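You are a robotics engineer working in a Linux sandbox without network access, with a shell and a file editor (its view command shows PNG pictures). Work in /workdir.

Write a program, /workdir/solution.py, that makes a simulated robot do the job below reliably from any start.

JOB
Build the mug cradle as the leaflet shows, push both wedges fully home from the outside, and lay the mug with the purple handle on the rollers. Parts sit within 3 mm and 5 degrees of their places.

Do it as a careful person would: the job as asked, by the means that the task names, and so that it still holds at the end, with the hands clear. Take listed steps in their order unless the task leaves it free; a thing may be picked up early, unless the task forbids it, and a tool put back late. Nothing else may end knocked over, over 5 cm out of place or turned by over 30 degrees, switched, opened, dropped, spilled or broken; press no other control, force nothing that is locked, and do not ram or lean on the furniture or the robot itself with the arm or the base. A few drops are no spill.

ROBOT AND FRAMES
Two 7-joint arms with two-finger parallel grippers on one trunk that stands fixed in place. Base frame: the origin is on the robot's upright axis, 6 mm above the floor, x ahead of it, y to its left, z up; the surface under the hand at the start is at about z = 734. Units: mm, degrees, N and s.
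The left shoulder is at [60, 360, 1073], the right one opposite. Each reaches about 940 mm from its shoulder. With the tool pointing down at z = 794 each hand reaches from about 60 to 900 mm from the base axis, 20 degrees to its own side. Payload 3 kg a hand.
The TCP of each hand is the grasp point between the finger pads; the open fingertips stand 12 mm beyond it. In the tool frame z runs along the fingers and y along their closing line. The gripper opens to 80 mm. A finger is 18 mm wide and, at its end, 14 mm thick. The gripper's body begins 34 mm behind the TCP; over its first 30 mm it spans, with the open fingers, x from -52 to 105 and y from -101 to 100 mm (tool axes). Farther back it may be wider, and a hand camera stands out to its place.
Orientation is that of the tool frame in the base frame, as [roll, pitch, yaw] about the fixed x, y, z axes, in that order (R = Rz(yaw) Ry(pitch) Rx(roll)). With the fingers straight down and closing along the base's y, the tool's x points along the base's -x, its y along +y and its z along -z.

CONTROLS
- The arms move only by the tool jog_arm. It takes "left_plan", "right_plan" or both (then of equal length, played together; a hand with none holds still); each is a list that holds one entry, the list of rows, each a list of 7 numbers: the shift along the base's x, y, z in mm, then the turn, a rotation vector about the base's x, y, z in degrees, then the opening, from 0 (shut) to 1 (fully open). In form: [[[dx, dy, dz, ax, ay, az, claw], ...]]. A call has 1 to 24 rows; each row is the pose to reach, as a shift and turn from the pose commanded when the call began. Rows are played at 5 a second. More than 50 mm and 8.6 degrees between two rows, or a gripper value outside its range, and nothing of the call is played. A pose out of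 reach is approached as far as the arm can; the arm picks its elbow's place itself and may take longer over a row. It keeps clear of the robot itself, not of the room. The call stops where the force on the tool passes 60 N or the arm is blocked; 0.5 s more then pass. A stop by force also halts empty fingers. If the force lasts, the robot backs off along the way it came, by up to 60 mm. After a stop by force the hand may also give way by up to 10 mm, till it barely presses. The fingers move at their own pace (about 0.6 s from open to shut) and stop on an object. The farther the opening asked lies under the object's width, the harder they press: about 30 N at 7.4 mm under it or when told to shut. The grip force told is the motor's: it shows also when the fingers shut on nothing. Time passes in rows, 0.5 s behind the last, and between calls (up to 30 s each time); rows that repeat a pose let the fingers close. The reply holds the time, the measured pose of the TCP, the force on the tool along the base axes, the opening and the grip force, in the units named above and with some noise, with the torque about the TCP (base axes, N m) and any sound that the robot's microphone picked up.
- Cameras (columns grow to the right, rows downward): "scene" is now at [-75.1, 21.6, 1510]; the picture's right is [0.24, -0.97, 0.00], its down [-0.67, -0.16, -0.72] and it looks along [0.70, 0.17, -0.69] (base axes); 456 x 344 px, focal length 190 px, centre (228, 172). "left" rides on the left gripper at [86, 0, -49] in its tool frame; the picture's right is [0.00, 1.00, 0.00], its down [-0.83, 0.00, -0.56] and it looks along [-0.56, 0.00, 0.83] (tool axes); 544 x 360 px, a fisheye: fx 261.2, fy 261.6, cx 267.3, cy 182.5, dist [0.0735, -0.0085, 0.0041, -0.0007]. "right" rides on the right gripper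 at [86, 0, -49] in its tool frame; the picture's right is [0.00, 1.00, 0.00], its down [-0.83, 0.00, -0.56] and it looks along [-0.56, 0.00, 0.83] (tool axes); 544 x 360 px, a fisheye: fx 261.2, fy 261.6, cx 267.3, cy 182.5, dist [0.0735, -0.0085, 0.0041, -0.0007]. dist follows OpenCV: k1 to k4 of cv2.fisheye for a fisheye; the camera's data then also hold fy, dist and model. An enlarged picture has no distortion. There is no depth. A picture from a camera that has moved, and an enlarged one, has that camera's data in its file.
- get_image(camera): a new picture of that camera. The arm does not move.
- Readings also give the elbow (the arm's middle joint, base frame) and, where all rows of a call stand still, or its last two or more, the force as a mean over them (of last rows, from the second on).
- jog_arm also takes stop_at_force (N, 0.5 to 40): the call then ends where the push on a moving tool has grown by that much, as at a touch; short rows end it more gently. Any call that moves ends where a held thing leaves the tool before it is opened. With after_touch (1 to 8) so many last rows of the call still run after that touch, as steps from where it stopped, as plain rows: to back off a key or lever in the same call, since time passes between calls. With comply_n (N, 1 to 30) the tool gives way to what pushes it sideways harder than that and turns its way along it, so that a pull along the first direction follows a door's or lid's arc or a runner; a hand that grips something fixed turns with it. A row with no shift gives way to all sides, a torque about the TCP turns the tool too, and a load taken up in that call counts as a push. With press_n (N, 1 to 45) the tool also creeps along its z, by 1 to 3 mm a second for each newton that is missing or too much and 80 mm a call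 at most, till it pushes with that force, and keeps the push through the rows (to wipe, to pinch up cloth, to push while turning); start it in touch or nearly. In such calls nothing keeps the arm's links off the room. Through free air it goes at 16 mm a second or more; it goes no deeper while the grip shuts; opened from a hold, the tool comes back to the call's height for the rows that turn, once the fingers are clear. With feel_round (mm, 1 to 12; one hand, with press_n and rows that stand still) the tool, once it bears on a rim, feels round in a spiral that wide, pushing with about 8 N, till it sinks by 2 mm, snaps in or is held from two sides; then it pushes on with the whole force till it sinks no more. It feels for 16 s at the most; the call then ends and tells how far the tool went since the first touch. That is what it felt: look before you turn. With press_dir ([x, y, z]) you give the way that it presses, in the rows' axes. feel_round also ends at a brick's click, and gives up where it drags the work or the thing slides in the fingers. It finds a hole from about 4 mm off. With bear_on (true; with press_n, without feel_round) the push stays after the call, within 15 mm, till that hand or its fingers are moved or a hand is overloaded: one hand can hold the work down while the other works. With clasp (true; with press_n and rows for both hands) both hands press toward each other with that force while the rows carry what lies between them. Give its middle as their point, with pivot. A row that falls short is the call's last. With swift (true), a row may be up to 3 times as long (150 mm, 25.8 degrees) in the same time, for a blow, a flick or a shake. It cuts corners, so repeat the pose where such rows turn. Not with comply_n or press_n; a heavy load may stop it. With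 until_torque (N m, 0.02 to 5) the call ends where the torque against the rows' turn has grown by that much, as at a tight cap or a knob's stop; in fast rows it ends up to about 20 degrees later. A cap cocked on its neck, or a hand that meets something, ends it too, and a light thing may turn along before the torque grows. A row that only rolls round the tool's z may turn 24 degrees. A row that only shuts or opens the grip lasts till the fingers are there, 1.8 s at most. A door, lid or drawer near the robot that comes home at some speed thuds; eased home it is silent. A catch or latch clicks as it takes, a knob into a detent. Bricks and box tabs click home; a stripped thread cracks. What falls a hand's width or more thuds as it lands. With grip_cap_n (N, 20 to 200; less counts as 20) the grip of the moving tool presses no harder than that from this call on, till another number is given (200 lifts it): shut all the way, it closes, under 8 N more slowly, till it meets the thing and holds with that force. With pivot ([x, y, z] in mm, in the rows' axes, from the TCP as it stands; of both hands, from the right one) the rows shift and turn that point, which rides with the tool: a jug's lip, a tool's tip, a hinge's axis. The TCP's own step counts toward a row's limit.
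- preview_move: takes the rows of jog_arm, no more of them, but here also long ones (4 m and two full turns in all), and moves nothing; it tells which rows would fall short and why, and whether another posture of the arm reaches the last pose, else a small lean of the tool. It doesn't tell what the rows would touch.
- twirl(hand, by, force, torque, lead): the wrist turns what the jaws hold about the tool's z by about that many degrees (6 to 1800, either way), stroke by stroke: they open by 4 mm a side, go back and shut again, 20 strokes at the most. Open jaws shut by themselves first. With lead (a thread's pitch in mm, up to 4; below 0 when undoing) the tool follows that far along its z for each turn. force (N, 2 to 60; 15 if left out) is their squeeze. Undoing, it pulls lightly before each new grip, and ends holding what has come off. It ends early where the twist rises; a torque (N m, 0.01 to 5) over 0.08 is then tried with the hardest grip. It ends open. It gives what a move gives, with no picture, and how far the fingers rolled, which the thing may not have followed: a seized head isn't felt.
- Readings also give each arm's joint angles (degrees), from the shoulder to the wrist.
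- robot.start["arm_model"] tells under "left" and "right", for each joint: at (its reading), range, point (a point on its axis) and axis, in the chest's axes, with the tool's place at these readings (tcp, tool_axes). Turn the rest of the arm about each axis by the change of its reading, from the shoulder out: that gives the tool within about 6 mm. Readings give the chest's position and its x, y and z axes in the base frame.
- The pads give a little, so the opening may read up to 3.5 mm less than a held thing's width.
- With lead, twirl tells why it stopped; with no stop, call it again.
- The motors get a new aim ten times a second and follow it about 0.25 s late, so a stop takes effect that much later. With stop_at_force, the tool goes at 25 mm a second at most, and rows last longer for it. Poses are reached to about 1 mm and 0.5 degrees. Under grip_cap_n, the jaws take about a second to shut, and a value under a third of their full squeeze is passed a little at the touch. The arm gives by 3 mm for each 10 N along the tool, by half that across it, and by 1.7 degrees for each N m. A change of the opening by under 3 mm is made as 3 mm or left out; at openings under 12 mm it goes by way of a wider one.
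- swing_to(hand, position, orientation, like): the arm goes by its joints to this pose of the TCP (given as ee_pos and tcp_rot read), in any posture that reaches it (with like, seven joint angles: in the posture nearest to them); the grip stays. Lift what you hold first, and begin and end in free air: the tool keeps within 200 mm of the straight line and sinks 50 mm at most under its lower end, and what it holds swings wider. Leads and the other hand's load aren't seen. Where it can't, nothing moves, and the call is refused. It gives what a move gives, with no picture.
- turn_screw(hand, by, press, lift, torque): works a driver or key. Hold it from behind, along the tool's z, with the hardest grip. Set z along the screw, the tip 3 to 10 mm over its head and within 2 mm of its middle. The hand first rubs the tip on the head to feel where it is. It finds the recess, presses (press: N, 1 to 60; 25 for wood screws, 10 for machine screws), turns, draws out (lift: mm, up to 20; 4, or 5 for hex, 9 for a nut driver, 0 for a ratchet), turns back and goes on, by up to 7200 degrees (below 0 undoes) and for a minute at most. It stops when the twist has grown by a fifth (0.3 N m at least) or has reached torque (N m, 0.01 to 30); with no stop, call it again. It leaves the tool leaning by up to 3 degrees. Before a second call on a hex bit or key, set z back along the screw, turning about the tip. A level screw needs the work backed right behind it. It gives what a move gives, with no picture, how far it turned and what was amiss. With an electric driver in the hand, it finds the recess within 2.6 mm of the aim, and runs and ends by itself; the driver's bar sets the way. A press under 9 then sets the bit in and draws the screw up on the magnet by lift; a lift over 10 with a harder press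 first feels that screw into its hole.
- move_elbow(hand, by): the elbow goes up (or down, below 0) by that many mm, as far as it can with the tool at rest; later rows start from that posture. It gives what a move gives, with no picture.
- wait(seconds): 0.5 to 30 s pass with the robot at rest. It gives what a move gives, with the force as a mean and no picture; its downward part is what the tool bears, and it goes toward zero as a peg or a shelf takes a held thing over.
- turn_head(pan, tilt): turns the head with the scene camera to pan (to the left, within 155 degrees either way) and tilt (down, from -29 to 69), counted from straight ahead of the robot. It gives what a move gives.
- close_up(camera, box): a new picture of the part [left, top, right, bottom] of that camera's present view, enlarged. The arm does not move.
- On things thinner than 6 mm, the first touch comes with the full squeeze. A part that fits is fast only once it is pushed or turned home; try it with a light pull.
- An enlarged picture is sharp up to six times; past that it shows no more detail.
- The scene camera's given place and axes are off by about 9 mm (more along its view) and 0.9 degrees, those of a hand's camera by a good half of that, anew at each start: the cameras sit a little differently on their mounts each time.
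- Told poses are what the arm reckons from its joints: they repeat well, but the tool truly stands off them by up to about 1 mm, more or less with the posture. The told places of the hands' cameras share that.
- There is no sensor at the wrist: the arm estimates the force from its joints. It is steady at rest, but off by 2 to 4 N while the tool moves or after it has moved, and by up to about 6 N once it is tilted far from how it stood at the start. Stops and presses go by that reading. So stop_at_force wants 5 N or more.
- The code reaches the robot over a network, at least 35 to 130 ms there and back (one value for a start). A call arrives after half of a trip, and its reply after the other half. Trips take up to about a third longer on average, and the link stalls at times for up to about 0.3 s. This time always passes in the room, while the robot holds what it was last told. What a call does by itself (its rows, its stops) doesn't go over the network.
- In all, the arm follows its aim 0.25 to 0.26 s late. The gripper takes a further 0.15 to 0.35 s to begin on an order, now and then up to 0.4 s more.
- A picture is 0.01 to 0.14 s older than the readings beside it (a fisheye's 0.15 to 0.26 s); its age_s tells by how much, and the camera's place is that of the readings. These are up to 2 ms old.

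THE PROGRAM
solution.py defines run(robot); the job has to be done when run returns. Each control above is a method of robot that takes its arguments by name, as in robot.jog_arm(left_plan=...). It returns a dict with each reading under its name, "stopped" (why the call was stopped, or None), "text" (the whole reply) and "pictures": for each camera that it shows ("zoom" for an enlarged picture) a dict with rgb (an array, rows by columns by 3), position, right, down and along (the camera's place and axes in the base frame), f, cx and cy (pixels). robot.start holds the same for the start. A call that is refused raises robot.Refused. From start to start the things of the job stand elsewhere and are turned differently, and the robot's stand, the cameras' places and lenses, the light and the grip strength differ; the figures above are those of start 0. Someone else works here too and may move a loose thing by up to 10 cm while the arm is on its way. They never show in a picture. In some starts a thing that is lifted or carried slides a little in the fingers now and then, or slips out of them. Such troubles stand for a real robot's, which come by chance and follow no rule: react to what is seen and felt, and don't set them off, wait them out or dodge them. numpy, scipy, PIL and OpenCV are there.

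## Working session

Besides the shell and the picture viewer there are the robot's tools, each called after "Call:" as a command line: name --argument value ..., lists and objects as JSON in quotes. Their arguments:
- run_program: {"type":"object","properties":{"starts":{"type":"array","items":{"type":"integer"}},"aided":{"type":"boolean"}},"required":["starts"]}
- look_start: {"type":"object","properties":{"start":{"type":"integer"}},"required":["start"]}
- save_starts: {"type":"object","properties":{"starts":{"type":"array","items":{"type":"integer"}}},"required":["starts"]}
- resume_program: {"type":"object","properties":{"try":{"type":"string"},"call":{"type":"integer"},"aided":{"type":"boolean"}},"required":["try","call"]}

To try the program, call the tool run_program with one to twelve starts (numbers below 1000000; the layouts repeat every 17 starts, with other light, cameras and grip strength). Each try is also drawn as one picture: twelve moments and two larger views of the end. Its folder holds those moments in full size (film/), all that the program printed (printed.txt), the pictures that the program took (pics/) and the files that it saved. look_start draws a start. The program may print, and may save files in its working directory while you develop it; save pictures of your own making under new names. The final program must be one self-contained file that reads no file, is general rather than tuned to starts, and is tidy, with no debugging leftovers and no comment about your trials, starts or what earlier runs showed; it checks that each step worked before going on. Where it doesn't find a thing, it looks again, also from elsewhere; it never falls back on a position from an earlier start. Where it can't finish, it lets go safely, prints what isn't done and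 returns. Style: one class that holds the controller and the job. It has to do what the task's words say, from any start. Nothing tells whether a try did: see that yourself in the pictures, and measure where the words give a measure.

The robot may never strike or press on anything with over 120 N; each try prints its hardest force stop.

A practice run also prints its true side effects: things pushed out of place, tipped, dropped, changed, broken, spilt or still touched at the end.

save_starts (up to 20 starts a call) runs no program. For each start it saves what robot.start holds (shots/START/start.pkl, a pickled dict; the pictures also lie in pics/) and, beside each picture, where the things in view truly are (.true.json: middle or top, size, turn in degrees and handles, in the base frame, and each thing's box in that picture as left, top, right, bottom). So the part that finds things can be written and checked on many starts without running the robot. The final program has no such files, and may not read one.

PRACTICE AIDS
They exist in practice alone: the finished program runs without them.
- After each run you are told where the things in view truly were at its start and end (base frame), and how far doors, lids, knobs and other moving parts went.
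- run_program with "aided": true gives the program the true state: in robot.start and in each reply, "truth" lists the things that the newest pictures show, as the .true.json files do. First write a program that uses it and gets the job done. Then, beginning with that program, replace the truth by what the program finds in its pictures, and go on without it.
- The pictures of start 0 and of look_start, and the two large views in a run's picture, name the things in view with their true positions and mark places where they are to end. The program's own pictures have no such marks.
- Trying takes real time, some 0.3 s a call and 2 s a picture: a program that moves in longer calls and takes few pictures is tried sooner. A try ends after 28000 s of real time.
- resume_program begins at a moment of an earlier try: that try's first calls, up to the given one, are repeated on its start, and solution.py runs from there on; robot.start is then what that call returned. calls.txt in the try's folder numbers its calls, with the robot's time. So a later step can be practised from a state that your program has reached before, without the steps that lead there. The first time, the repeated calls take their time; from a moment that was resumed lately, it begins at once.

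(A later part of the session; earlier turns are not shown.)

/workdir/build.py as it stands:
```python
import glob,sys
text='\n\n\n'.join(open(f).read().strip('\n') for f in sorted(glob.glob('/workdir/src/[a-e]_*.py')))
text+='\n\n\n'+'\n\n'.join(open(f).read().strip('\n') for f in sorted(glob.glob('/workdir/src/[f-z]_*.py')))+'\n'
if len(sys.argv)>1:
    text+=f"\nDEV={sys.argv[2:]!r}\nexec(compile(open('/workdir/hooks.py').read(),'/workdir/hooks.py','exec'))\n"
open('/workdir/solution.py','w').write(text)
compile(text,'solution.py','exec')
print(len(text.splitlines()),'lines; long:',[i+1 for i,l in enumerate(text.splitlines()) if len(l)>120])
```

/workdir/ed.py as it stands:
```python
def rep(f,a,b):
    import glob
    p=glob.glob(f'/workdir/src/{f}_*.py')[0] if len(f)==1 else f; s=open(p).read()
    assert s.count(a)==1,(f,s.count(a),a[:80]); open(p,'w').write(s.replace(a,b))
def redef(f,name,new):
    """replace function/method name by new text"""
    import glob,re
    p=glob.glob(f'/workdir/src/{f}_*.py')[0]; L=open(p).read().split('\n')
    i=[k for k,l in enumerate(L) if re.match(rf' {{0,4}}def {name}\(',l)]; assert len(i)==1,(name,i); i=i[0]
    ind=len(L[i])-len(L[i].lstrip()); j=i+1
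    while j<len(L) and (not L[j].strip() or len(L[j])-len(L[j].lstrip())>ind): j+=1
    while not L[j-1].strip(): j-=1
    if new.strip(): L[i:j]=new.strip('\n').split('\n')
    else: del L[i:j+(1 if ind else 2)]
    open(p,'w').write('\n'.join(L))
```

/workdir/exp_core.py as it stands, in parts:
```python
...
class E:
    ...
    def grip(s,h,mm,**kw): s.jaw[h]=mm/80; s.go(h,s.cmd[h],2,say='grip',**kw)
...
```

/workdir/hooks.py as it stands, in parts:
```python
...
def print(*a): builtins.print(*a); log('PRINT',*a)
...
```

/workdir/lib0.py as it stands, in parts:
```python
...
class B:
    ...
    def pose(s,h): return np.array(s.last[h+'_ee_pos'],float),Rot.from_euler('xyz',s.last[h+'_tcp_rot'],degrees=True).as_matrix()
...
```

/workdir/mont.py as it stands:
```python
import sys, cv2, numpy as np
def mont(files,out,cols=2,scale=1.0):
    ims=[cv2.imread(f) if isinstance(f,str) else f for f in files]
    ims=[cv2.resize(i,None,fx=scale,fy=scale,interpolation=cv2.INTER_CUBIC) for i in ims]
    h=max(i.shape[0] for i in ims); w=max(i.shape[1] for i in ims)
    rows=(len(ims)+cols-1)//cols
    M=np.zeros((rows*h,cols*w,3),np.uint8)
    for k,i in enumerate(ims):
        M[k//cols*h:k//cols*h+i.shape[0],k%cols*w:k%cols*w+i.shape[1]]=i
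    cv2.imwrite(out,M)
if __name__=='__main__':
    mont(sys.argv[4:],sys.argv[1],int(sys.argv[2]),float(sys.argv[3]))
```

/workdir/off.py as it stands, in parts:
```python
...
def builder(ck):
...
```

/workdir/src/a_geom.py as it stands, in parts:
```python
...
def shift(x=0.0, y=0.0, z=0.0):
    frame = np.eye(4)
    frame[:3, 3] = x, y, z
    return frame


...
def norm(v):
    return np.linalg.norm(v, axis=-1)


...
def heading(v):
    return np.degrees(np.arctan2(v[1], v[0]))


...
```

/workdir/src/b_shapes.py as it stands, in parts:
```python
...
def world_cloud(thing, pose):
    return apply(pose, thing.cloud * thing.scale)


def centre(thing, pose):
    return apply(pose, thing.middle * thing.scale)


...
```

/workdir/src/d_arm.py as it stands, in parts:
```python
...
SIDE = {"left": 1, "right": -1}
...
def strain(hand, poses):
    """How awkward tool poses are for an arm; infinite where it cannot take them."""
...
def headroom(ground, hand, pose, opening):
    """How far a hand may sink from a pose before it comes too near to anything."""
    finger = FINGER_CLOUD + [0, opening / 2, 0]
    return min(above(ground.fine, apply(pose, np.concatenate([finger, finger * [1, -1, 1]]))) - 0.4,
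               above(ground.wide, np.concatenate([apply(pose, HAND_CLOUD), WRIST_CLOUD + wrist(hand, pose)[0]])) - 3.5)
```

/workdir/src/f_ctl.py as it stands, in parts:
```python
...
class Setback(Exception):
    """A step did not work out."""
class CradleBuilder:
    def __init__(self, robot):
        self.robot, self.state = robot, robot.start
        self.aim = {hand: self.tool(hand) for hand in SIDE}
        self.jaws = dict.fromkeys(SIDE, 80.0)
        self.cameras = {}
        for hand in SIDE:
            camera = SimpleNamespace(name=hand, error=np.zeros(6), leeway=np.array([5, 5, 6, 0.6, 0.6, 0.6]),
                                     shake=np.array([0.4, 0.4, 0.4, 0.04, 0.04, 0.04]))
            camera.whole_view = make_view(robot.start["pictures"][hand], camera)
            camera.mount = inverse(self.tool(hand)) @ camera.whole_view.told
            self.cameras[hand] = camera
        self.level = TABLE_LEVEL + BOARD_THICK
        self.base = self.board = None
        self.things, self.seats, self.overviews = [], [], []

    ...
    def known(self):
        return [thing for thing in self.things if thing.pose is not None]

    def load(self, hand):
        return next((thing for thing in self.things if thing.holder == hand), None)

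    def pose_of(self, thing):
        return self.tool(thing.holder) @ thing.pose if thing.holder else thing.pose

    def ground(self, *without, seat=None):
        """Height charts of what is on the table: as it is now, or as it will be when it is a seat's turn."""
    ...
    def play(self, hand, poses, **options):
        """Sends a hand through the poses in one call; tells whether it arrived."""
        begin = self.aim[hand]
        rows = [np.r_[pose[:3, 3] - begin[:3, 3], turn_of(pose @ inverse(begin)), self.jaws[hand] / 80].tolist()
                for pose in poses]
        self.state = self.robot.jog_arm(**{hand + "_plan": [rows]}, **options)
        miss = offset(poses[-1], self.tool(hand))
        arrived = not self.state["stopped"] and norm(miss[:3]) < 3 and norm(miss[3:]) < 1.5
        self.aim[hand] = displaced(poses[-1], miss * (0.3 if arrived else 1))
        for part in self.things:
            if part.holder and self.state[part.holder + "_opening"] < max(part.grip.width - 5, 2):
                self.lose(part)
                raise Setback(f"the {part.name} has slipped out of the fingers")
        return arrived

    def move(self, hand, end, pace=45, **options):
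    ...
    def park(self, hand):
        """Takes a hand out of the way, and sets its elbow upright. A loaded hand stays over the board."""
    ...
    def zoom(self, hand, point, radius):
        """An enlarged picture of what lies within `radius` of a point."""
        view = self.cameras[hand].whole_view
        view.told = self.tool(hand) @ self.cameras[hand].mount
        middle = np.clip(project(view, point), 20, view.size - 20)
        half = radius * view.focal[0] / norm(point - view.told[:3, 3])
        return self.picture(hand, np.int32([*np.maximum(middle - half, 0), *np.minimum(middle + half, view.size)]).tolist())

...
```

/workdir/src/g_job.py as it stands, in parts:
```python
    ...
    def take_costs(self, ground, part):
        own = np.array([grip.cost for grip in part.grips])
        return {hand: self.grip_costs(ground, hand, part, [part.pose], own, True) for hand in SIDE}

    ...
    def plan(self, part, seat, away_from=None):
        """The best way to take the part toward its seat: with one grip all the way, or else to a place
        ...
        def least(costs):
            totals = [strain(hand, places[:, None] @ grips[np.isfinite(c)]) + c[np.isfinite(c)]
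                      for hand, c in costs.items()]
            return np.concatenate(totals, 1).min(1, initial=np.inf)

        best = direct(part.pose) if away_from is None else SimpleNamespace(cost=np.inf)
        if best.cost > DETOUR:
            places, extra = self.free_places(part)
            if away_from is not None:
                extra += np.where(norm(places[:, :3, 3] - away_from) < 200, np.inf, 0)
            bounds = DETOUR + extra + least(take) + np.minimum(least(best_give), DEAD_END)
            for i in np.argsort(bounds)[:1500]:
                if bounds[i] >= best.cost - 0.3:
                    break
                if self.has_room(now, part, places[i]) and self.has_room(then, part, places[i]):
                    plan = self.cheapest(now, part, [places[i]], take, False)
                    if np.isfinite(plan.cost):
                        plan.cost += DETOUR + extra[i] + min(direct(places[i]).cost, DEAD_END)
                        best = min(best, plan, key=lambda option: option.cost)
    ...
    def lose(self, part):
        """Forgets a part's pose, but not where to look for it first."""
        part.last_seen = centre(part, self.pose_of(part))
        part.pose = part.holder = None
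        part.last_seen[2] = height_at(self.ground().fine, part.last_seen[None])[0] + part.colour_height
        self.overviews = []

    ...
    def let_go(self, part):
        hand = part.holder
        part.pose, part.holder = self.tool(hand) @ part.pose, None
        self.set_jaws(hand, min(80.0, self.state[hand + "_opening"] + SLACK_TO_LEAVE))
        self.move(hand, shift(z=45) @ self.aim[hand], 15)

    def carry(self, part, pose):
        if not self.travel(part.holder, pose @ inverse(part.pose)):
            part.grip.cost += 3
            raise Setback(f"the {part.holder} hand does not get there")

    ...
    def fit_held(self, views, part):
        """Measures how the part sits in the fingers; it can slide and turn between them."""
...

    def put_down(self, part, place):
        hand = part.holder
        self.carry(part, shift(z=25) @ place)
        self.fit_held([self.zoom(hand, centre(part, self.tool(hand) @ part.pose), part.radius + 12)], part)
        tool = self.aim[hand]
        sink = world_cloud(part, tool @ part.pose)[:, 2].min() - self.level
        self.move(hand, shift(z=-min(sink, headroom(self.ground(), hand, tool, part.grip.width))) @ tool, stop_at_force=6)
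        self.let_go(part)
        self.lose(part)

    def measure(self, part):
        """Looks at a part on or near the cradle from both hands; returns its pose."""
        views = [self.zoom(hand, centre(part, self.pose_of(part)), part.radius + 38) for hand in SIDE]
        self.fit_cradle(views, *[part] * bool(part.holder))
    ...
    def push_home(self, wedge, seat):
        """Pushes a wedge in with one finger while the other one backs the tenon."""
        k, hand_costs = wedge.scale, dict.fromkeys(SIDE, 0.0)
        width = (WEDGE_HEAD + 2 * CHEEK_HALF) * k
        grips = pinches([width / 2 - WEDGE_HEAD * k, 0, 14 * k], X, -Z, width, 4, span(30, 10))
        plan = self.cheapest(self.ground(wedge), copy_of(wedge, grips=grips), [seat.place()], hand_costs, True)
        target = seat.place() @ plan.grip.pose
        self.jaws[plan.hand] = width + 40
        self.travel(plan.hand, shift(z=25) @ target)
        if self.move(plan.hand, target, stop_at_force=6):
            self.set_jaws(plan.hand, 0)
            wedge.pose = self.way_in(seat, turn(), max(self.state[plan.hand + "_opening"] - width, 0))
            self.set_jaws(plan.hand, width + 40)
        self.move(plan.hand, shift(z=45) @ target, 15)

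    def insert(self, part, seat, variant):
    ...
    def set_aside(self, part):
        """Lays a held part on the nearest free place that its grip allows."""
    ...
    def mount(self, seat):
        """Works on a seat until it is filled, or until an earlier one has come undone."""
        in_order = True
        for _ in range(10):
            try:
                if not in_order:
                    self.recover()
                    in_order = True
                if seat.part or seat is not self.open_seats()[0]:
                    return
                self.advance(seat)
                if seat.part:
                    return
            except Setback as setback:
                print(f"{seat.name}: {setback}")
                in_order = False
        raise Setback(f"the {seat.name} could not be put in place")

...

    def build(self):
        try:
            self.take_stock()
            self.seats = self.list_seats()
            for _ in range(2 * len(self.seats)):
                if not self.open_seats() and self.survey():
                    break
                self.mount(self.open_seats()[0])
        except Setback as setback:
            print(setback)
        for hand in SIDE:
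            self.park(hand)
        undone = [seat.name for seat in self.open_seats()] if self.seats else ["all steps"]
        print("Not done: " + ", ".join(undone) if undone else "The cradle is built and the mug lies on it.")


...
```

```bash
cd /workdir && cat hooks.py off.py t3.py dev.py; ls runs
```

```text
import pickle,time,os,sys,traceback,builtins
sys.path.insert(0,'/workdir')
from mont import mont
np.set_printoptions(precision=1,suppress=True,linewidth=200)
LOG=open('log.txt','w',buffering=1); DEPTH=[0]; ME=[None]; T0=time.time()
def log(*a):
    m=ME[0]; builtins.print(f"{m.robot.n:4d} {m.state.get('clock',0):6.1f} {time.time()-T0:5.0f} "+' '*DEPTH[0],*a,file=LOG)
def print(*a): builtins.print(*a); log('PRINT',*a)
class Counting:
    def __init__(s,r): s.r=r; s.n=0; s.start=r.start; s.Refused=r.Refused; s.truth={}
    def __getattr__(s,k):
        def f(**kw):
            s.n+=1; r=getattr(s.r,k)(**kw)
            if r.get('truth'): s.truth=r['truth']
            extra={a:b for a,b in r.items() if not a.startswith(('left_','right_','chest','head','clock','text','truth','pictures')) and 'joints allow' not in a and b is not None}
            if extra and k not in('close_up','get_image'): log('   !',str({a:str(b)[:60] for a,b in extra.items() if a!='stopped'}))
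            return r
        return f
def brief(a):
    if isinstance(a,np.ndarray) and a.shape==(4,4): return f"<{a[:3,3]} x{heading(a[:3,0]):.0f} z{np.round(a[:3,2],2).tolist()}>"
    if isinstance(a,np.ndarray): return str(a) if a.size<7 else f'arr{a.shape}'
    if isinstance(a,SimpleNamespace):
        if hasattr(a,'index'): return f"plan({a.hand},{a.index},cost {a.cost:.1f},place {brief(a.place)})"
        return getattr(a,'name','ns')
    if isinstance(a,(list,tuple)): return '['+','.join(brief(b) for b in a[:3])+']' if len(a)<4 else f'list{len(a)}'
    if isinstance(a,(float,np.floating)): return f'{a:.1f}'
    return str(a)
def traced(name):
    f=getattr(CradleBuilder,name)
    def g(self,*a,**k):
        log(name,*map(brief,a)); DEPTH[0]+=1; t=time.process_time()
        try:
            r=f(self,*a,**k)
            if r is not None or time.process_time()-t>3: log('->',name,brief(r),f'cpu {time.process_time()-t:.1f}')
            return r
        finally: DEPTH[0]-=1
    setattr(CradleBuilder,name,g)
for n in vars(CradleBuilder).copy():
    if n not in '__init__ __module__ __dict__ __weakref__ __doc__ __firstlineno__ __static_attributes__ tool known ground play move picture zoom settled way_in grip_costs free_places has_room cheapest load pose_of fly take_costs can_take plans cradle open_seats nearest_place place_of held free_hands lying'.split(): traced(n)
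_play=CradleBuilder.play
def play(self,hand,poses,**k):
    r=_play(self,hand,poses,**k); log('  play',hand,len(poses),np.round(self.tool(hand)[:3,3]-poses[-1][:3,3],2).tolist(),np.round(turn_of(self.tool(hand)@inverse(poses[-1])),2).tolist(),'F',self.state[hand+'_ft_force'],'open',self.state[hand+'_opening'],'j',np.int32(self.state[hand+'_joint angles'][:3])); return r
CradleBuilder.play=play
def draw(v,things,others=(),k=1):
    im=cv2.resize(v.rgb.clip(0,255).astype(np.uint8)[:,:,::-1],None,fx=k,fy=k,interpolation=cv2.INTER_CUBIC)
    for t in things:
        m=match_edges(v,t,[*things,*others],.5)
        if not m: continue
        g,tr,w=misfit(m)
        for p,gg,tt in zip((project(v,w)+.5)*k-.5,g,tr):
            cv2.circle(im,tuple(np.int32(np.round(p*16))),18,(0,255,0) if abs(gg)<max(1.3,.45/m.grain) and tt>.02 else (255,0,255),-1,cv2.LINE_AA,4)
    return im[::-1,::-1].copy()
def versus(t,v=None):
    pose=place_in(v,t) if v else t.pose
    P=apply(pose,t.solid.edges[:,0]*t.scale); L=t.solid.edges[:,0]; c=apply(pose,(L.min(0)+L.max(0))/2*t.scale)
    T=[u for u in ME[0].robot.truth or [] if t.name in u['name'] and not(t.name=='roller' and 'rest' in u['name'])]
    s=f"{t.name} {brief(pose)} sup {getattr(t,'support',0):.2f}/{getattr(t,'evidence',0)}"
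    if T:
        u=min(T,key=lambda u:norm(c-u['centre'])); s+=f" |err {c-u['centre']} yaw {u['yaw']} tilt {u['tilt']}"
    return s
_fit=fit
def fit(views,things,others=(),reaches=(5,3,1.5,.8,.5),**k):
    before=[t.pose for t in things]; _fit(views,things,others,reaches,**k)
    who=sys._getframe(1).f_code.co_name
    if who=='fitted' or who=='survey': return
    if reaches[-1]==.5 or who=='calibrate':
        for t,b in zip(things,before):
            if t.name!='pad': log(' fit',who,versus(t,views[0]),'d',offset(b,t.pose),f'k {t.scale:.3f}' if k else '')
        if reaches[-1]==.5:
            os.makedirs('ov',exist_ok=True); vs=[v for v in views if v.screens][:6]
            mont([draw(v,things,others) for v in vs],f"ov/{ME[0].robot.n:04d}_{who}_{things[0].name.replace(' ','')}.jpg",min(3,len(vs)))
_search=search
def slim(v): return copy_of(v,rgb=np.uint8(v.rgb.round().clip(0,255)),contrast=None,charts={},explained=np.zeros((0,2)),camera=copy_of(v.camera,whole_view=None))
def search(views,thing,spot,ground,others):
    t=time.process_time(); b=_search(views,thing,spot,ground,others); log(' search',f'{b.score:.2f}',versus(b),f'cpu {time.process_time()-t:.0f}')
    os.makedirs('ov',exist_ok=True); n=f"ov/{ME[0].robot.n:04d}_search_{thing.name.replace(' ','')}"
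    mont([draw(v,[b],others) for v in views],n+'.jpg',3)
    pickle.dump(dict(views=[slim(v) for v in views],name=thing.name,k=thing.scale,spot=spot,level=ME[0].level,truth=ME[0].robot.truth,others=[copy_of(o,seat=None,grips=None,grip=None) for o in others]),open(n+'.pkl','wb'))
    return b
_mount=CradleBuilder.mount
def mount(self,seat):
    keep=[(t,t.seat) for t in self.things]
    for t in self.things: t.seat=t.seat and t.seat.name
    pickle.dump({k:v for k,v in vars(self).items() if k not in('robot','seats','overviews','state','take_stock','list_seats')},open(f'ck{self.robot.n}.pkl','wb'))
    for t,s in keep: t.seat=s
    return _mount(self,seat)
CradleBuilder.mount=mount
def run(robot):
    robot=Counting(robot)
    if DEV:
        me=ME[0]=CradleBuilder.__new__(CradleBuilder); vars(me).update(pickle.load(open('/workdir/runs/'+DEV[0],'rb')),robot=robot,state=robot.start,overviews=[])
        robot.n=int(DEV[0].split('ck')[-1][:-4]); me.state=robot.wait(seconds=.5)
        seats=me.list_seats()
        makers={'cheek':make_cheek,'roller':make_roller,'hand rest':make_rest,'wedge':make_wedge,'mug':make_mug}
        for t in me.things:
            t.anchor=t.last_seen=None
            if t.name in makers: vars(t).update({k:v for k,v in vars(makers[t.name](t.scale)).items() if k not in('pose','seat','holder')})
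            for s in seats:
                if s.name==t.seat: t.seat=s; s.part=t
        me.take_stock=lambda:None; me.list_seats=lambda:seats
    else: me=ME[0]=CradleBuilder(robot)
    try: me.build()
    except Exception: log(traceback.format_exc()); raise
    T=robot.get_image(camera='scene').get('truth'); log('TRUTH',T)
    builtins.print('clock',me.state['clock'],'calls',robot.n,'real',round(time.time()-T0))
from dev import *
def builder(ck):
    me=CradleBuilder.__new__(CradleBuilder); vars(me).update(pickle.load(open('/workdir/runs/'+ck,'rb')),overviews=[])
    me.seats=seats=me.list_seats()
    makers={'cheek':make_cheek,'roller':make_roller,'hand rest':make_rest,'wedge':make_wedge,'mug':make_mug}
    for t in me.things:
        if t.name in makers: vars(t).update({k:v for k,v in vars(makers[t.name](t.scale)).items() if k not in('pose','seat','holder')})
        for s in seats:
            if s.name==t.seat: t.seat=s; s.part=t
    return me
def last(run): return run+'/'+sorted((os.path.basename(f) for f in glob.glob(f'/workdir/runs/{run}/ck*.pkl')),key=lambda f:int(f[2:-4]))[-1]
from off import *
for run in ('019_start13','019_start14','019_start10'):
  for f in sorted((os.path.basename(f) for f in glob.glob(f'/workdir/runs/{run}/ck*.pkl')),key=lambda f:int(f[2:-4]))[:3]:
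    me=builder(run+'/'+f); seat=me.open_seats()[0]; t=time.time()
    for k,pl in enumerate(me.plans(seat)):
        print(run,seat.name,k,[(p.part.name,p.hand,round(p.cost,1),None if p.place is None else p.place[:3,3].round().tolist()) if np.isfinite(p.cost) else None for p in pl],round(time.time()-t,1))
        if any(np.isfinite(p.cost) for p in pl): break
import glob,pickle,os,sys,time
_t='\n'.join(open(f).read() for f in sorted(glob.glob('/workdir/src/[a-z]_*.py'))); open('/tmp/all.py','w').write(_t); exec(compile(_t,'/tmp/all.py','exec'))
from mont import mont
np.set_printoptions(precision=2,suppress=True,linewidth=160)
def cams(): return {n:SimpleNamespace(name=n,error=np.zeros(6),leeway=np.array([5,5,6,.6,.6,.6])*(2 if n=='scene' else 1),shake=np.array([.3,.3,.3,.03,.03,.03])) for n in('left','right','scene')}
def load(f,C):
    d=pickle.load(open(f,'rb')); v=make_view(d,C[d['cam']]); v.tools={h:frame_of(*R.T,p) for h,(p,R) in d['tools'].items()}; v.open=d['open']; v.name=os.path.basename(f); v.truth=d['truth']; v.screens=[s for h in v.tools for s in hand_screens(v.tools[h],v.open[h])]; return v
def thing(shape,pose,leeway=(10,10,10,5,5,5),holder=None,scale=1.): return make_thing('x',shape,scale,pose=pose,holder=holder,leeway=np.array(leeway,float))
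def draw(v,things,k=2,crop=False):
    im=cv2.resize(v.rgb.clip(0,255).astype(np.uint8)[:,:,::-1],None,fx=k,fy=k,interpolation=cv2.INTER_CUBIC); P=[]
    for t in things:
        m=match_edges(v,t,things,.5)
        if not m: continue
        g,tr,w=misfit(m)
        for p,gg,tt in zip((project(v,w)+.5)*k-.5,g,tr):
            cv2.circle(im,tuple(np.int32(np.round(p*16))),16,(0,255,0) if abs(gg)<1.3 and tt>.02 else (255,0,255),-1,cv2.LINE_AA,4); P.append(p)
    if crop and P:
        a=np.maximum(np.min(P,0)-30,0).astype(int); b=(np.max(P,0)+30).astype(int); im=im[a[1]:b[1],a[0]:b[0]]
    return im if v.camera.name=='scene' else im[::-1,::-1].copy()
002_start0
003_start0
004_start0
006_start0
007_start0
008_start0
009_start0
010_start0
011_start0
012_start0
013_start0
014_start1
014_start10
014_start11
014_start12
014_start13
014_start14
014_start16
014_start2
014_start24
014_start26
014_start3
014_start4
015_start0
016_start0
017_start0
018_start0
019_start1
019_start10
019_start13
019_start14
019_start2
019_start4
020_start10
021_start10
```

```bash
cd /workdir && cat > t5.py <<'E'
from off import *
run='019_start13'
f=sorted((os.path.basename(f) for f in glob.glob(f'/workdir/runs/{run}/ck*.pkl')),key=lambda f:int(f[2:-4]))[0]
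me=builder(run+'/'+f)
for t in me.known(): print(t.name,t.pose[:3,3],heading(t.pose[:3,0]))
rest=[t for t in me.things if t.name=='hand rest'][0]
seat=[s for s in me.seats if s.kind=='hand rest'][0]
for g in (me.ground(rest),me.ground(rest,seat=seat)):
    print(me.take_costs(g,rest))
    for h in SIDE:
        print(h,[ (round(float(strain(h,rest.pose@gr.pose)),1),round(headroom(g,h,rest.pose@gr.pose,gr.width+14))) for gr in rest.grips])
E
python3 t5.py; ls runs/019_start13 runs/019_start13/film | head -40
```

```text
base [829.92 134.18 772.91] 5.506514498305039
board [829.93 134.18 753.42] 5.506514498305039
leaflet [829.93 134.18 753.42] 5.506514498305039
slotted block [840.86 332.12 753.59] 5.568289633063902
cheek [838.67 361.49 771.74] 5.568289633063902
cheek [844.38 302.91 771.78] 5.568289633063902
mug [766.81 489.54 753.64] 47.492762246545034
hand rest [698.03 121.81 753.74] 7.5597106389425655
roller [865.79 -20.42 768.94] 5.504085628279415
roller [871.38 -78.74 768.83] 5.536409009501653
wedge [658.59 -38.89 753.48] 9.08540473556849
wedge [624.9  186.44 750.24] -130.11711562146877
{'left': array([1.45,  inf, 1.13,  inf, 1.02,  inf, 1.12,  inf, 1.41,  inf, 0.46,  inf, 0.14,  inf, 0.03,  inf, 0.12,  inf, 0.41,  inf, 1.46,  inf, 1.15,  inf, 1.03,
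        inf, 1.12,  inf, 1.41,  inf]), 'right': array([ inf,  inf,  inf,  inf,  inf, 1.59,  inf, 1.14,  inf, 1.45,  inf,  inf,  inf,  inf,  inf,  inf,  inf, 0.41,  inf, 0.45,  inf,  inf,  inf,  inf,  inf,
        inf,  inf,  inf,  inf, 1.69])}
left [(0.3, 1), (inf, 1), (0.1, 1), (inf, 1), (0.0, 1), (inf, 1), (0.1, 1), (inf, 1), (0.2, 1), (inf, 1), (0.3, 1), (inf, 1), (0.1, 1), (inf, 1), (0.0, 1), (inf, 1), (0.1, 1), (inf, 1), (0.2, 1), (inf, 1), (0.3, 1), (inf, 1), (0.1, 1), (inf, 1), (0.0, 1), (inf, 1), (0.1, 1), (inf, 1), (0.2, 1), (inf, 1)]
right [(inf, 1), (inf, 1), (inf, 1), (inf, 1), (inf, 1), (0.8, 1), (inf, 1), (0.1, 1), (inf, 1), (0.3, 1), (inf, 1), (inf, 1), (inf, 1), (inf, 1), (inf, 1), (inf, 1), (inf, 1), (0.6, 1), (inf, 1), (0.2, 1), (inf, 1), (inf, 1), (inf, 1), (inf, 1), (inf, 1), (inf, 1), (inf, 1), (inf, 1), (inf, 1), (0.7, 1)]
{'left': array([inf, inf, inf, inf, inf, inf, inf, inf, inf, inf, inf, inf, inf, inf, inf, inf, inf, inf, inf, inf, inf, inf, inf, inf, inf, inf, inf, inf, inf, inf]), 'right': array([inf, inf, inf, inf, inf, inf, inf, inf, inf, inf, inf, inf, inf, inf, inf, inf, inf, inf, inf, inf, inf, inf, inf, inf, inf, inf, inf, inf, inf, inf])}
left [(0.3, -7), (inf, -7), (0.1, -4), (inf, -4), (0.0, -1), (inf, -1), (0.1, -73), (inf, -73), (0.2, -89), (inf, -89), (0.3, -34), (inf, -34), (0.1, -2), (inf, -2), (0.0, 0), (inf, 0), (0.1, -4), (inf, -4), (0.2, -22), (inf, -22), (0.3, -89), (inf, -89), (0.1, -85), (inf, -85), (0.0, -82), (inf, -82), (0.1, -4), (inf, -4), (0.2, -7), (inf, -7)]
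right [(inf, -7), (inf, -7), (inf, -4), (inf, -4), (inf, -1), (0.8, -1), (inf, -73), (0.1, -73), (inf, -89), (0.3, -89), (inf, -34), (inf, -34), (inf, -2), (inf, -2), (inf, 0), (inf, 0), (inf, -4), (0.6, -4), (inf, -22), (0.2, -22), (inf, -89), (inf, -89), (inf, -85), (inf, -85), (inf, -82), (inf, -82), (inf, -4), (inf, -4), (inf, -7), (0.7, -7)]
runs/019_start13:
calls.txt
ck101.pkl
ck122.pkl
ck162.pkl
ck80.pkl
film
film.png
log.txt
ov
pics
printed.txt
solution.py

runs/019_start13/film:
00_0s.png
01_19s.png
02_39s.png
03_70s.png
04_96s.png
05_117s.png
06_141s.png
07_167s.png
08_199s.png
09_251s.png
10_296s.png
11_323s.png
```

```bash
cd /workdir && cat > /tmp/e.py <<'E'
import sys; sys.path.insert(0,'/workdir')
from ed import *
rep('g','''            if away_from is not None:
                extra += np.where(norm(places[:, :3, 3] - away_from) < 200, np.inf, 0)
''','''            extra += np.where(norm(places[:, :3, 3] - part.pose[:3, 3]) < 50, 2, 0)
            if away_from is not None:
                extra += np.where(norm(places[:, :3, 3] - away_from) < 200, np.inf, 0)
''')
redef('g','put_down','''
    def put_down(self, part, place):
        hand = part.holder
        self.carry(part, shift(z=25) @ place)
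        with suppress(Setback):
            self.fit_held([self.zoom(hand, centre(part, self.pose_of(part)), part.radius + 12)], part)
        tool = self.aim[hand]
        sink = min(world_cloud(part, tool @ part.pose)[:, 2].min() - self.level,
                   headroom(self.ground(), hand, tool, part.grip.width))
        self.move(hand, shift(z=-sink) @ tool, stop_at_force=6)
        self.let_go(part)
        self.lose(part)
''')
rep('g','''        target = seat.place() @ plan.grip.pose
        self.jaws''','''        if np.isinf(plan.cost):
            raise Setback("no hand gets to it to push it home")
        target = seat.place() @ plan.grip.pose
        self.jaws''')
rep('g','for _ in range(10):\n            try:','for _ in range(14):\n            try:')
rep('g','''        for hand in SIDE:
            self.park(hand)
        undone''','''        self.withdraw()
        undone''')
rep('g','''    def build(self):''','''    def withdraw(self):
        """Lays down whatever the hands still hold, and takes them clear."""
        for hand in SIDE:
            for _ in range(3):
                with suppress(Setback):
                    if self.load(hand):
                        self.set_aside(self.load(hand))
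                    self.park(hand)
                    break

    def build(self):''')
rep('f','''        self.state = self.robot.jog_arm(**{hand + "_plan": [rows]}, **options)
''','''        try:
            self.state = self.robot.jog_arm(**{hand + "_plan": [rows]}, **options)
        except self.robot.Refused as refusal:
            raise Setback(f"a move of the {hand} hand was refused: {refusal}") from refusal
''')
E
python3 /tmp/e.py && python3 build.py dev
```

```text
1543 lines; long: [935, 941]
```

Call:
run_program --starts '[4,10,13,14,3,5]' --aided true

```text
start 4: the program ran to its end; ended at 23 s after 17 calls; force stops 0; side effects: none; picture: runs/022_start4/film.png
truly, at the start (base frame, mm): cradle cheek middle [765.0, 345.0, 813.0], turned -83.0 degrees; rubber roller middle [814.0, -32.0, 763.0], turned 7.0 degrees; locking wedge middle [689.0, 375.0, 757.0], turned 67.0 degrees; cradle cheek middle [772.0, 286.0, 813.0], turned -83.0 degrees; rubber roller middle [820.0, -84.0, 763.0], turned 7.0 degrees; locking wedge middle [579.0, -75.0, 739.0], turned 121.0 degrees; hand rest middle [640.0, 106.0, 754.0], turned -81.0 degrees; blank mug with a purple handle middle [848.0, 489.0, 795.0], turned 127.0 degrees; cradle parts board middle [739.0, 118.0, 741.0], turned -83.0 degrees; roller rest middle [817.0, -58.0, 750.0], turned -83.0 degrees
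truly, at the end (base frame, mm): cradle cheek middle [765.0, 345.0, 813.0], turned -83.0 degrees; rubber roller middle [814.0, -32.0, 763.0], turned 7.0 degrees; locking wedge middle [689.0, 375.0, 757.0], turned 67.0 degrees; cradle cheek middle [772.0, 286.0, 813.0], turned -83.0 degrees; rubber roller middle [820.0, -84.0, 763.0], turned 7.0 degrees; locking wedge middle [579.0, -75.0, 739.0], turned 121.0 degrees; hand rest middle [640.0, 106.0, 754.0], turned -81.0 degrees; blank mug with a purple handle middle [848.0, 489.0, 795.0], turned 127.0 degrees
solution.py:548: RuntimeWarning: overflow encountered in multiply
  off_board = cv2.distanceTransform(np.uint8(points[:, 2] < points[:, 2].min() + 1).reshape(chart.shape),
the cradle's base is nowhere to be seen
Not done: all steps
clock 22.4 calls 17 real 18

start 10: the program ran to its end; ended at 24 s after 17 calls; force stops 0; side effects: none; picture: runs/022_start10/film.png
truly, at the start (base frame, mm): cradle cheek middle [830.0, 249.0, 824.0], turned -89.0 degrees; rubber roller middle [878.0, -128.0, 775.0], turned -172.0 degrees; locking wedge middle [601.0, 221.0, 763.0], turned -37.0 degrees; cradle cheek middle [831.0, 190.0, 824.0], turned -89.0 degrees; rubber roller middle [840.0, -182.0, 774.0], turned 1.0 degrees; locking wedge middle [597.0, 88.0, 757.0], turned -99.0 degrees; hand rest middle [680.0, 26.0, 766.0], turned -87.0 degrees; blank mug with a purple handle middle [846.0, 378.0, 806.0], turned 68.0 degrees; slotted block middle [845.0, 219.0, 766.0], turned -89.0 degrees; roller rest middle [840.0, -155.0, 762.0], turned -89.0 degrees; cradle parts board middle [780.0, 27.0, 753.0], turned -89.0 degrees; cradle base middle [816.0, 27.0, 768.0], turned -89.0 degrees
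truly, at the end (base frame, mm): cradle cheek middle [830.0, 249.0, 824.0], turned -89.0 degrees; rubber roller middle [878.0, -128.0, 775.0], turned -172.0 degrees; locking wedge middle [601.0, 221.0, 763.0], turned -37.0 degrees; cradle cheek middle [831.0, 190.0, 824.0], turned -89.0 degrees; rubber roller middle [840.0, -182.0, 774.0], turned 1.0 degrees; locking wedge middle [597.0, 88.0, 757.0], turned -99.0 degrees; hand rest middle [680.0, 26.0, 766.0], turned -87.0 degrees; blank mug with a purple handle middle [846.0, 378.0, 806.0], turned 68.0 degrees
solution.py:548: RuntimeWarning: overflow encountered in multiply
  off_board = cv2.distanceTransform(np.uint8(points[:, 2] < points[:, 2].min() + 1).reshape(chart.shape),
the cradle's base is nowhere to be seen
Not done: all steps
clock 23.6 calls 17 real 19

start 13: the program ran to its end; ended at 24 s after 17 calls; force stops 0; side effects: none; picture: runs/022_start13/film.png
truly, at the start (base frame, mm): cradle cheek middle [824.0, 359.0, 819.0], turned -85.0 degrees; rubber roller middle [866.0, -21.0, 769.0], turned 5.0 degrees; locking wedge middle [617.0, 182.0, 758.0], turned 50.0 degrees; cradle cheek middle [830.0, 300.0, 819.0], turned -85.0 degrees; rubber roller middle [872.0, -79.0, 769.0], turned 5.0 degrees; locking wedge middle [664.0, -38.0, 764.0], turned -171.0 degrees; hand rest middle [698.0, 121.0, 761.0], turned -83.0 degrees; blank mug with a purple handle middle [782.0, 505.0, 801.0], turned -133.0 degrees; slotted block middle [842.0, 331.0, 761.0], turned -85.0 degrees; cradle parts board middle [796.0, 131.0, 748.0], turned -85.0 degrees; cradle base middle [830.0, 134.0, 763.0], turned -85.0 degrees; roller rest middle [869.0, -49.0, 756.0], turned -85.0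 degrees
truly, at the end (base frame, mm): cradle cheek middle [824.0, 359.0, 819.0], turned -85.0 degrees; rubber roller middle [866.0, -21.0, 769.0], turned 5.0 degrees; locking wedge middle [617.0, 182.0, 758.0], turned 50.0 degrees; cradle cheek middle [830.0, 300.0, 819.0], turned -85.0 degrees; rubber roller middle [872.0, -79.0, 769.0], turned 5.0 degrees; locking wedge middle [664.0, -38.0, 764.0], turned -171.0 degrees; hand rest middle [698.0, 121.0, 761.0], turned -83.0 degrees; blank mug with a purple handle middle [782.0, 505.0, 801.0], turned -133.0 degrees
solution.py:548: RuntimeWarning: overflow encountered in multiply
  off_board = cv2.distanceTransform(np.uint8(points[:, 2] < points[:, 2].min() + 1).reshape(chart.shape),
the cradle's base is nowhere to be seen
Not done: all steps
clock 23.4 calls 17 real 16

start 14: the program ran to its end; ended at 22 s after 17 calls; force stops 0; side effects: none; picture: runs/022_start14/film.png
truly, at the start (base frame, mm): cradle cheek middle [763.0, 258.0, 811.0], turned -90.0 degrees; rubber roller middle [769.0, -134.0, 762.0], turned 0.0 degrees; locking wedge middle [737.0, 156.0, 757.0], turned 170.0 degrees; cradle cheek middle [763.0, 200.0, 811.0], turned -90.0 degrees; rubber roller middle [769.0, -186.0, 762.0], turned 0.0 degrees; locking wedge middle [675.0, -250.0, 757.0], turned -119.0 degrees; hand rest middle [611.0, 30.0, 754.0], turned -88.0 degrees; blank mug with a purple handle middle [754.0, 408.0, 793.0], turned 99.0 degrees; roller rest middle [769.0, -160.0, 750.0], turned -90.0 degrees; slotted block middle [778.0, 229.0, 754.0], turned -90.0 degrees; cradle base middle [747.0, 30.0, 756.0], turned -90.0 degrees; cradle parts board middle [711.0, 30.0, 741.0], turned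 -90.0 degrees
truly, at the end (base frame, mm): cradle cheek middle [763.0, 258.0, 811.0], turned -90.0 degrees; rubber roller middle [769.0, -134.0, 762.0], turned 0.0 degrees; locking wedge middle [737.0, 156.0, 757.0], turned 170.0 degrees; cradle cheek middle [763.0, 200.0, 811.0], turned -90.0 degrees; rubber roller middle [769.0, -186.0, 762.0], turned 0.0 degrees; locking wedge middle [675.0, -250.0, 757.0], turned -119.0 degrees; hand rest middle [611.0, 30.0, 754.0], turned -88.0 degrees; blank mug with a purple handle middle [754.0, 408.0, 793.0], turned 99.0 degrees
solution.py:548: RuntimeWarning: overflow encountered in multiply
  off_board = cv2.distanceTransform(np.uint8(points[:, 2] < points[:, 2].min() + 1).reshape(chart.shape),
the cradle's base is nowhere to be seen
Not done: all steps
clock 22.0 calls 17 real 19

start 3: the program ran to its end; ended at 21 s after 17 calls; force stops 0; side effects: none; picture: runs/022_start3/film.png
truly, at the start (base frame, mm): cradle cheek middle [794.0, 219.0, 821.0], turned -93.0 degrees; rubber roller middle [781.0, -144.0, 775.0], turned -3.0 degrees; locking wedge middle [571.0, 185.0, 769.0], turned -131.0 degrees; cradle cheek middle [792.0, 163.0, 821.0], turned -93.0 degrees; rubber roller middle [838.0, -240.0, 771.0], turned -7.0 degrees; locking wedge middle [551.0, -152.0, 769.0], turned -41.0 degrees; hand rest middle [624.0, 13.0, 767.0], turned -91.0 degrees; blank mug with a purple handle middle [750.0, 431.0, 794.0], turned -100.0 degrees; roller rest middle [780.0, -172.0, 763.0], turned -93.0 degrees; cradle parts board middle [729.0, 8.0, 754.0], turned -93.0 degrees; cradle base middle [766.0, 6.0, 769.0], turned -93.0 degrees
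truly, at the end (base frame, mm): cradle cheek middle [794.0, 219.0, 821.0], turned -93.0 degrees; rubber roller middle [781.0, -144.0, 775.0], turned -3.0 degrees; locking wedge middle [571.0, 185.0, 769.0], turned -131.0 degrees; cradle cheek middle [792.0, 163.0, 821.0], turned -93.0 degrees; rubber roller middle [838.0, -240.0, 771.0], turned -7.0 degrees; locking wedge middle [551.0, -152.0, 769.0], turned -41.0 degrees; hand rest middle [624.0, 13.0, 767.0], turned -91.0 degrees; blank mug with a purple handle middle [750.0, 431.0, 794.0], turned -100.0 degrees
solution.py:548: RuntimeWarning: overflow encountered in multiply
  off_board = cv2.distanceTransform(np.uint8(points[:, 2] < points[:, 2].min() + 1).reshape(chart.shape),
the cradle's base is nowhere to be seen
Not done: all steps
clock 21.2 calls 17 real 18

start 5: the program ran to its end; ended at 21 s after 17 calls; force stops 0; side effects: none; picture: runs/022_start5/film.png
truly, at the start (base frame, mm): cradle cheek middle [763.0, 202.0, 811.0], turned -89.0 degrees; rubber roller middle [771.0, -158.0, 764.0], turned 1.0 degrees; locking wedge middle [534.0, 97.0, 747.0], turned 80.0 degrees; cradle cheek middle [764.0, 146.0, 811.0], turned -89.0 degrees; rubber roller middle [772.0, -214.0, 764.0], turned 1.0 degrees; locking wedge middle [662.0, -222.0, 759.0], turned -3.0 degrees; hand rest middle [612.0, -12.0, 756.0], turned -87.0 degrees; blank mug with a purple handle middle [692.0, 341.0, 794.0], turned 71.0 degrees; roller rest middle [772.0, -186.0, 752.0], turned -89.0 degrees; slotted block middle [777.0, 174.0, 756.0], turned -89.0 degrees; cradle base middle [748.0, -11.0, 758.0], turned -89.0 degrees; cradle parts board middle [712.0, -11.0, 743.0], turned -89.0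 degrees
truly, at the end (base frame, mm): cradle cheek middle [763.0, 202.0, 811.0], turned -89.0 degrees; rubber roller middle [771.0, -158.0, 764.0], turned 1.0 degrees; locking wedge middle [534.0, 97.0, 747.0], turned 80.0 degrees; cradle cheek middle [764.0, 146.0, 811.0], turned -89.0 degrees; rubber roller middle [772.0, -214.0, 764.0], turned 1.0 degrees; locking wedge middle [662.0, -222.0, 759.0], turned -3.0 degrees; hand rest middle [612.0, -12.0, 756.0], turned -87.0 degrees; blank mug with a purple handle middle [692.0, 341.0, 794.0], turned 71.0 degrees
solution.py:548: RuntimeWarning: overflow encountered in multiply
  off_board = cv2.distanceTransform(np.uint8(points[:, 2] < points[:, 2].min() + 1).reshape(chart.shape),
the cradle's base is nowhere to be seen
Not done: all steps
clock 21.1 calls 17 real 15
```

```bash
cd /workdir && cat > /tmp/e.py <<'E'
import sys; sys.path.insert(0,'/workdir')
from ed import *
rep('c','''    off_board = cv2.distanceTransform(np.uint8(points[:, 2] < points[:, 2].min() + 1).reshape(chart.shape),
                                      cv2.DIST_L2, 3).ravel() * 4
''','''    bare = (points[:, 2] < points[:, 2].min() + 1) & bool(others)
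    off_board = cv2.distanceTransform(np.uint8(bare).reshape(chart.shape), cv2.DIST_L2, 3).ravel() * 4
''')
E
python3 /tmp/e.py && python3 build.py dev
```

```text
1543 lines; long: [935, 941]
```

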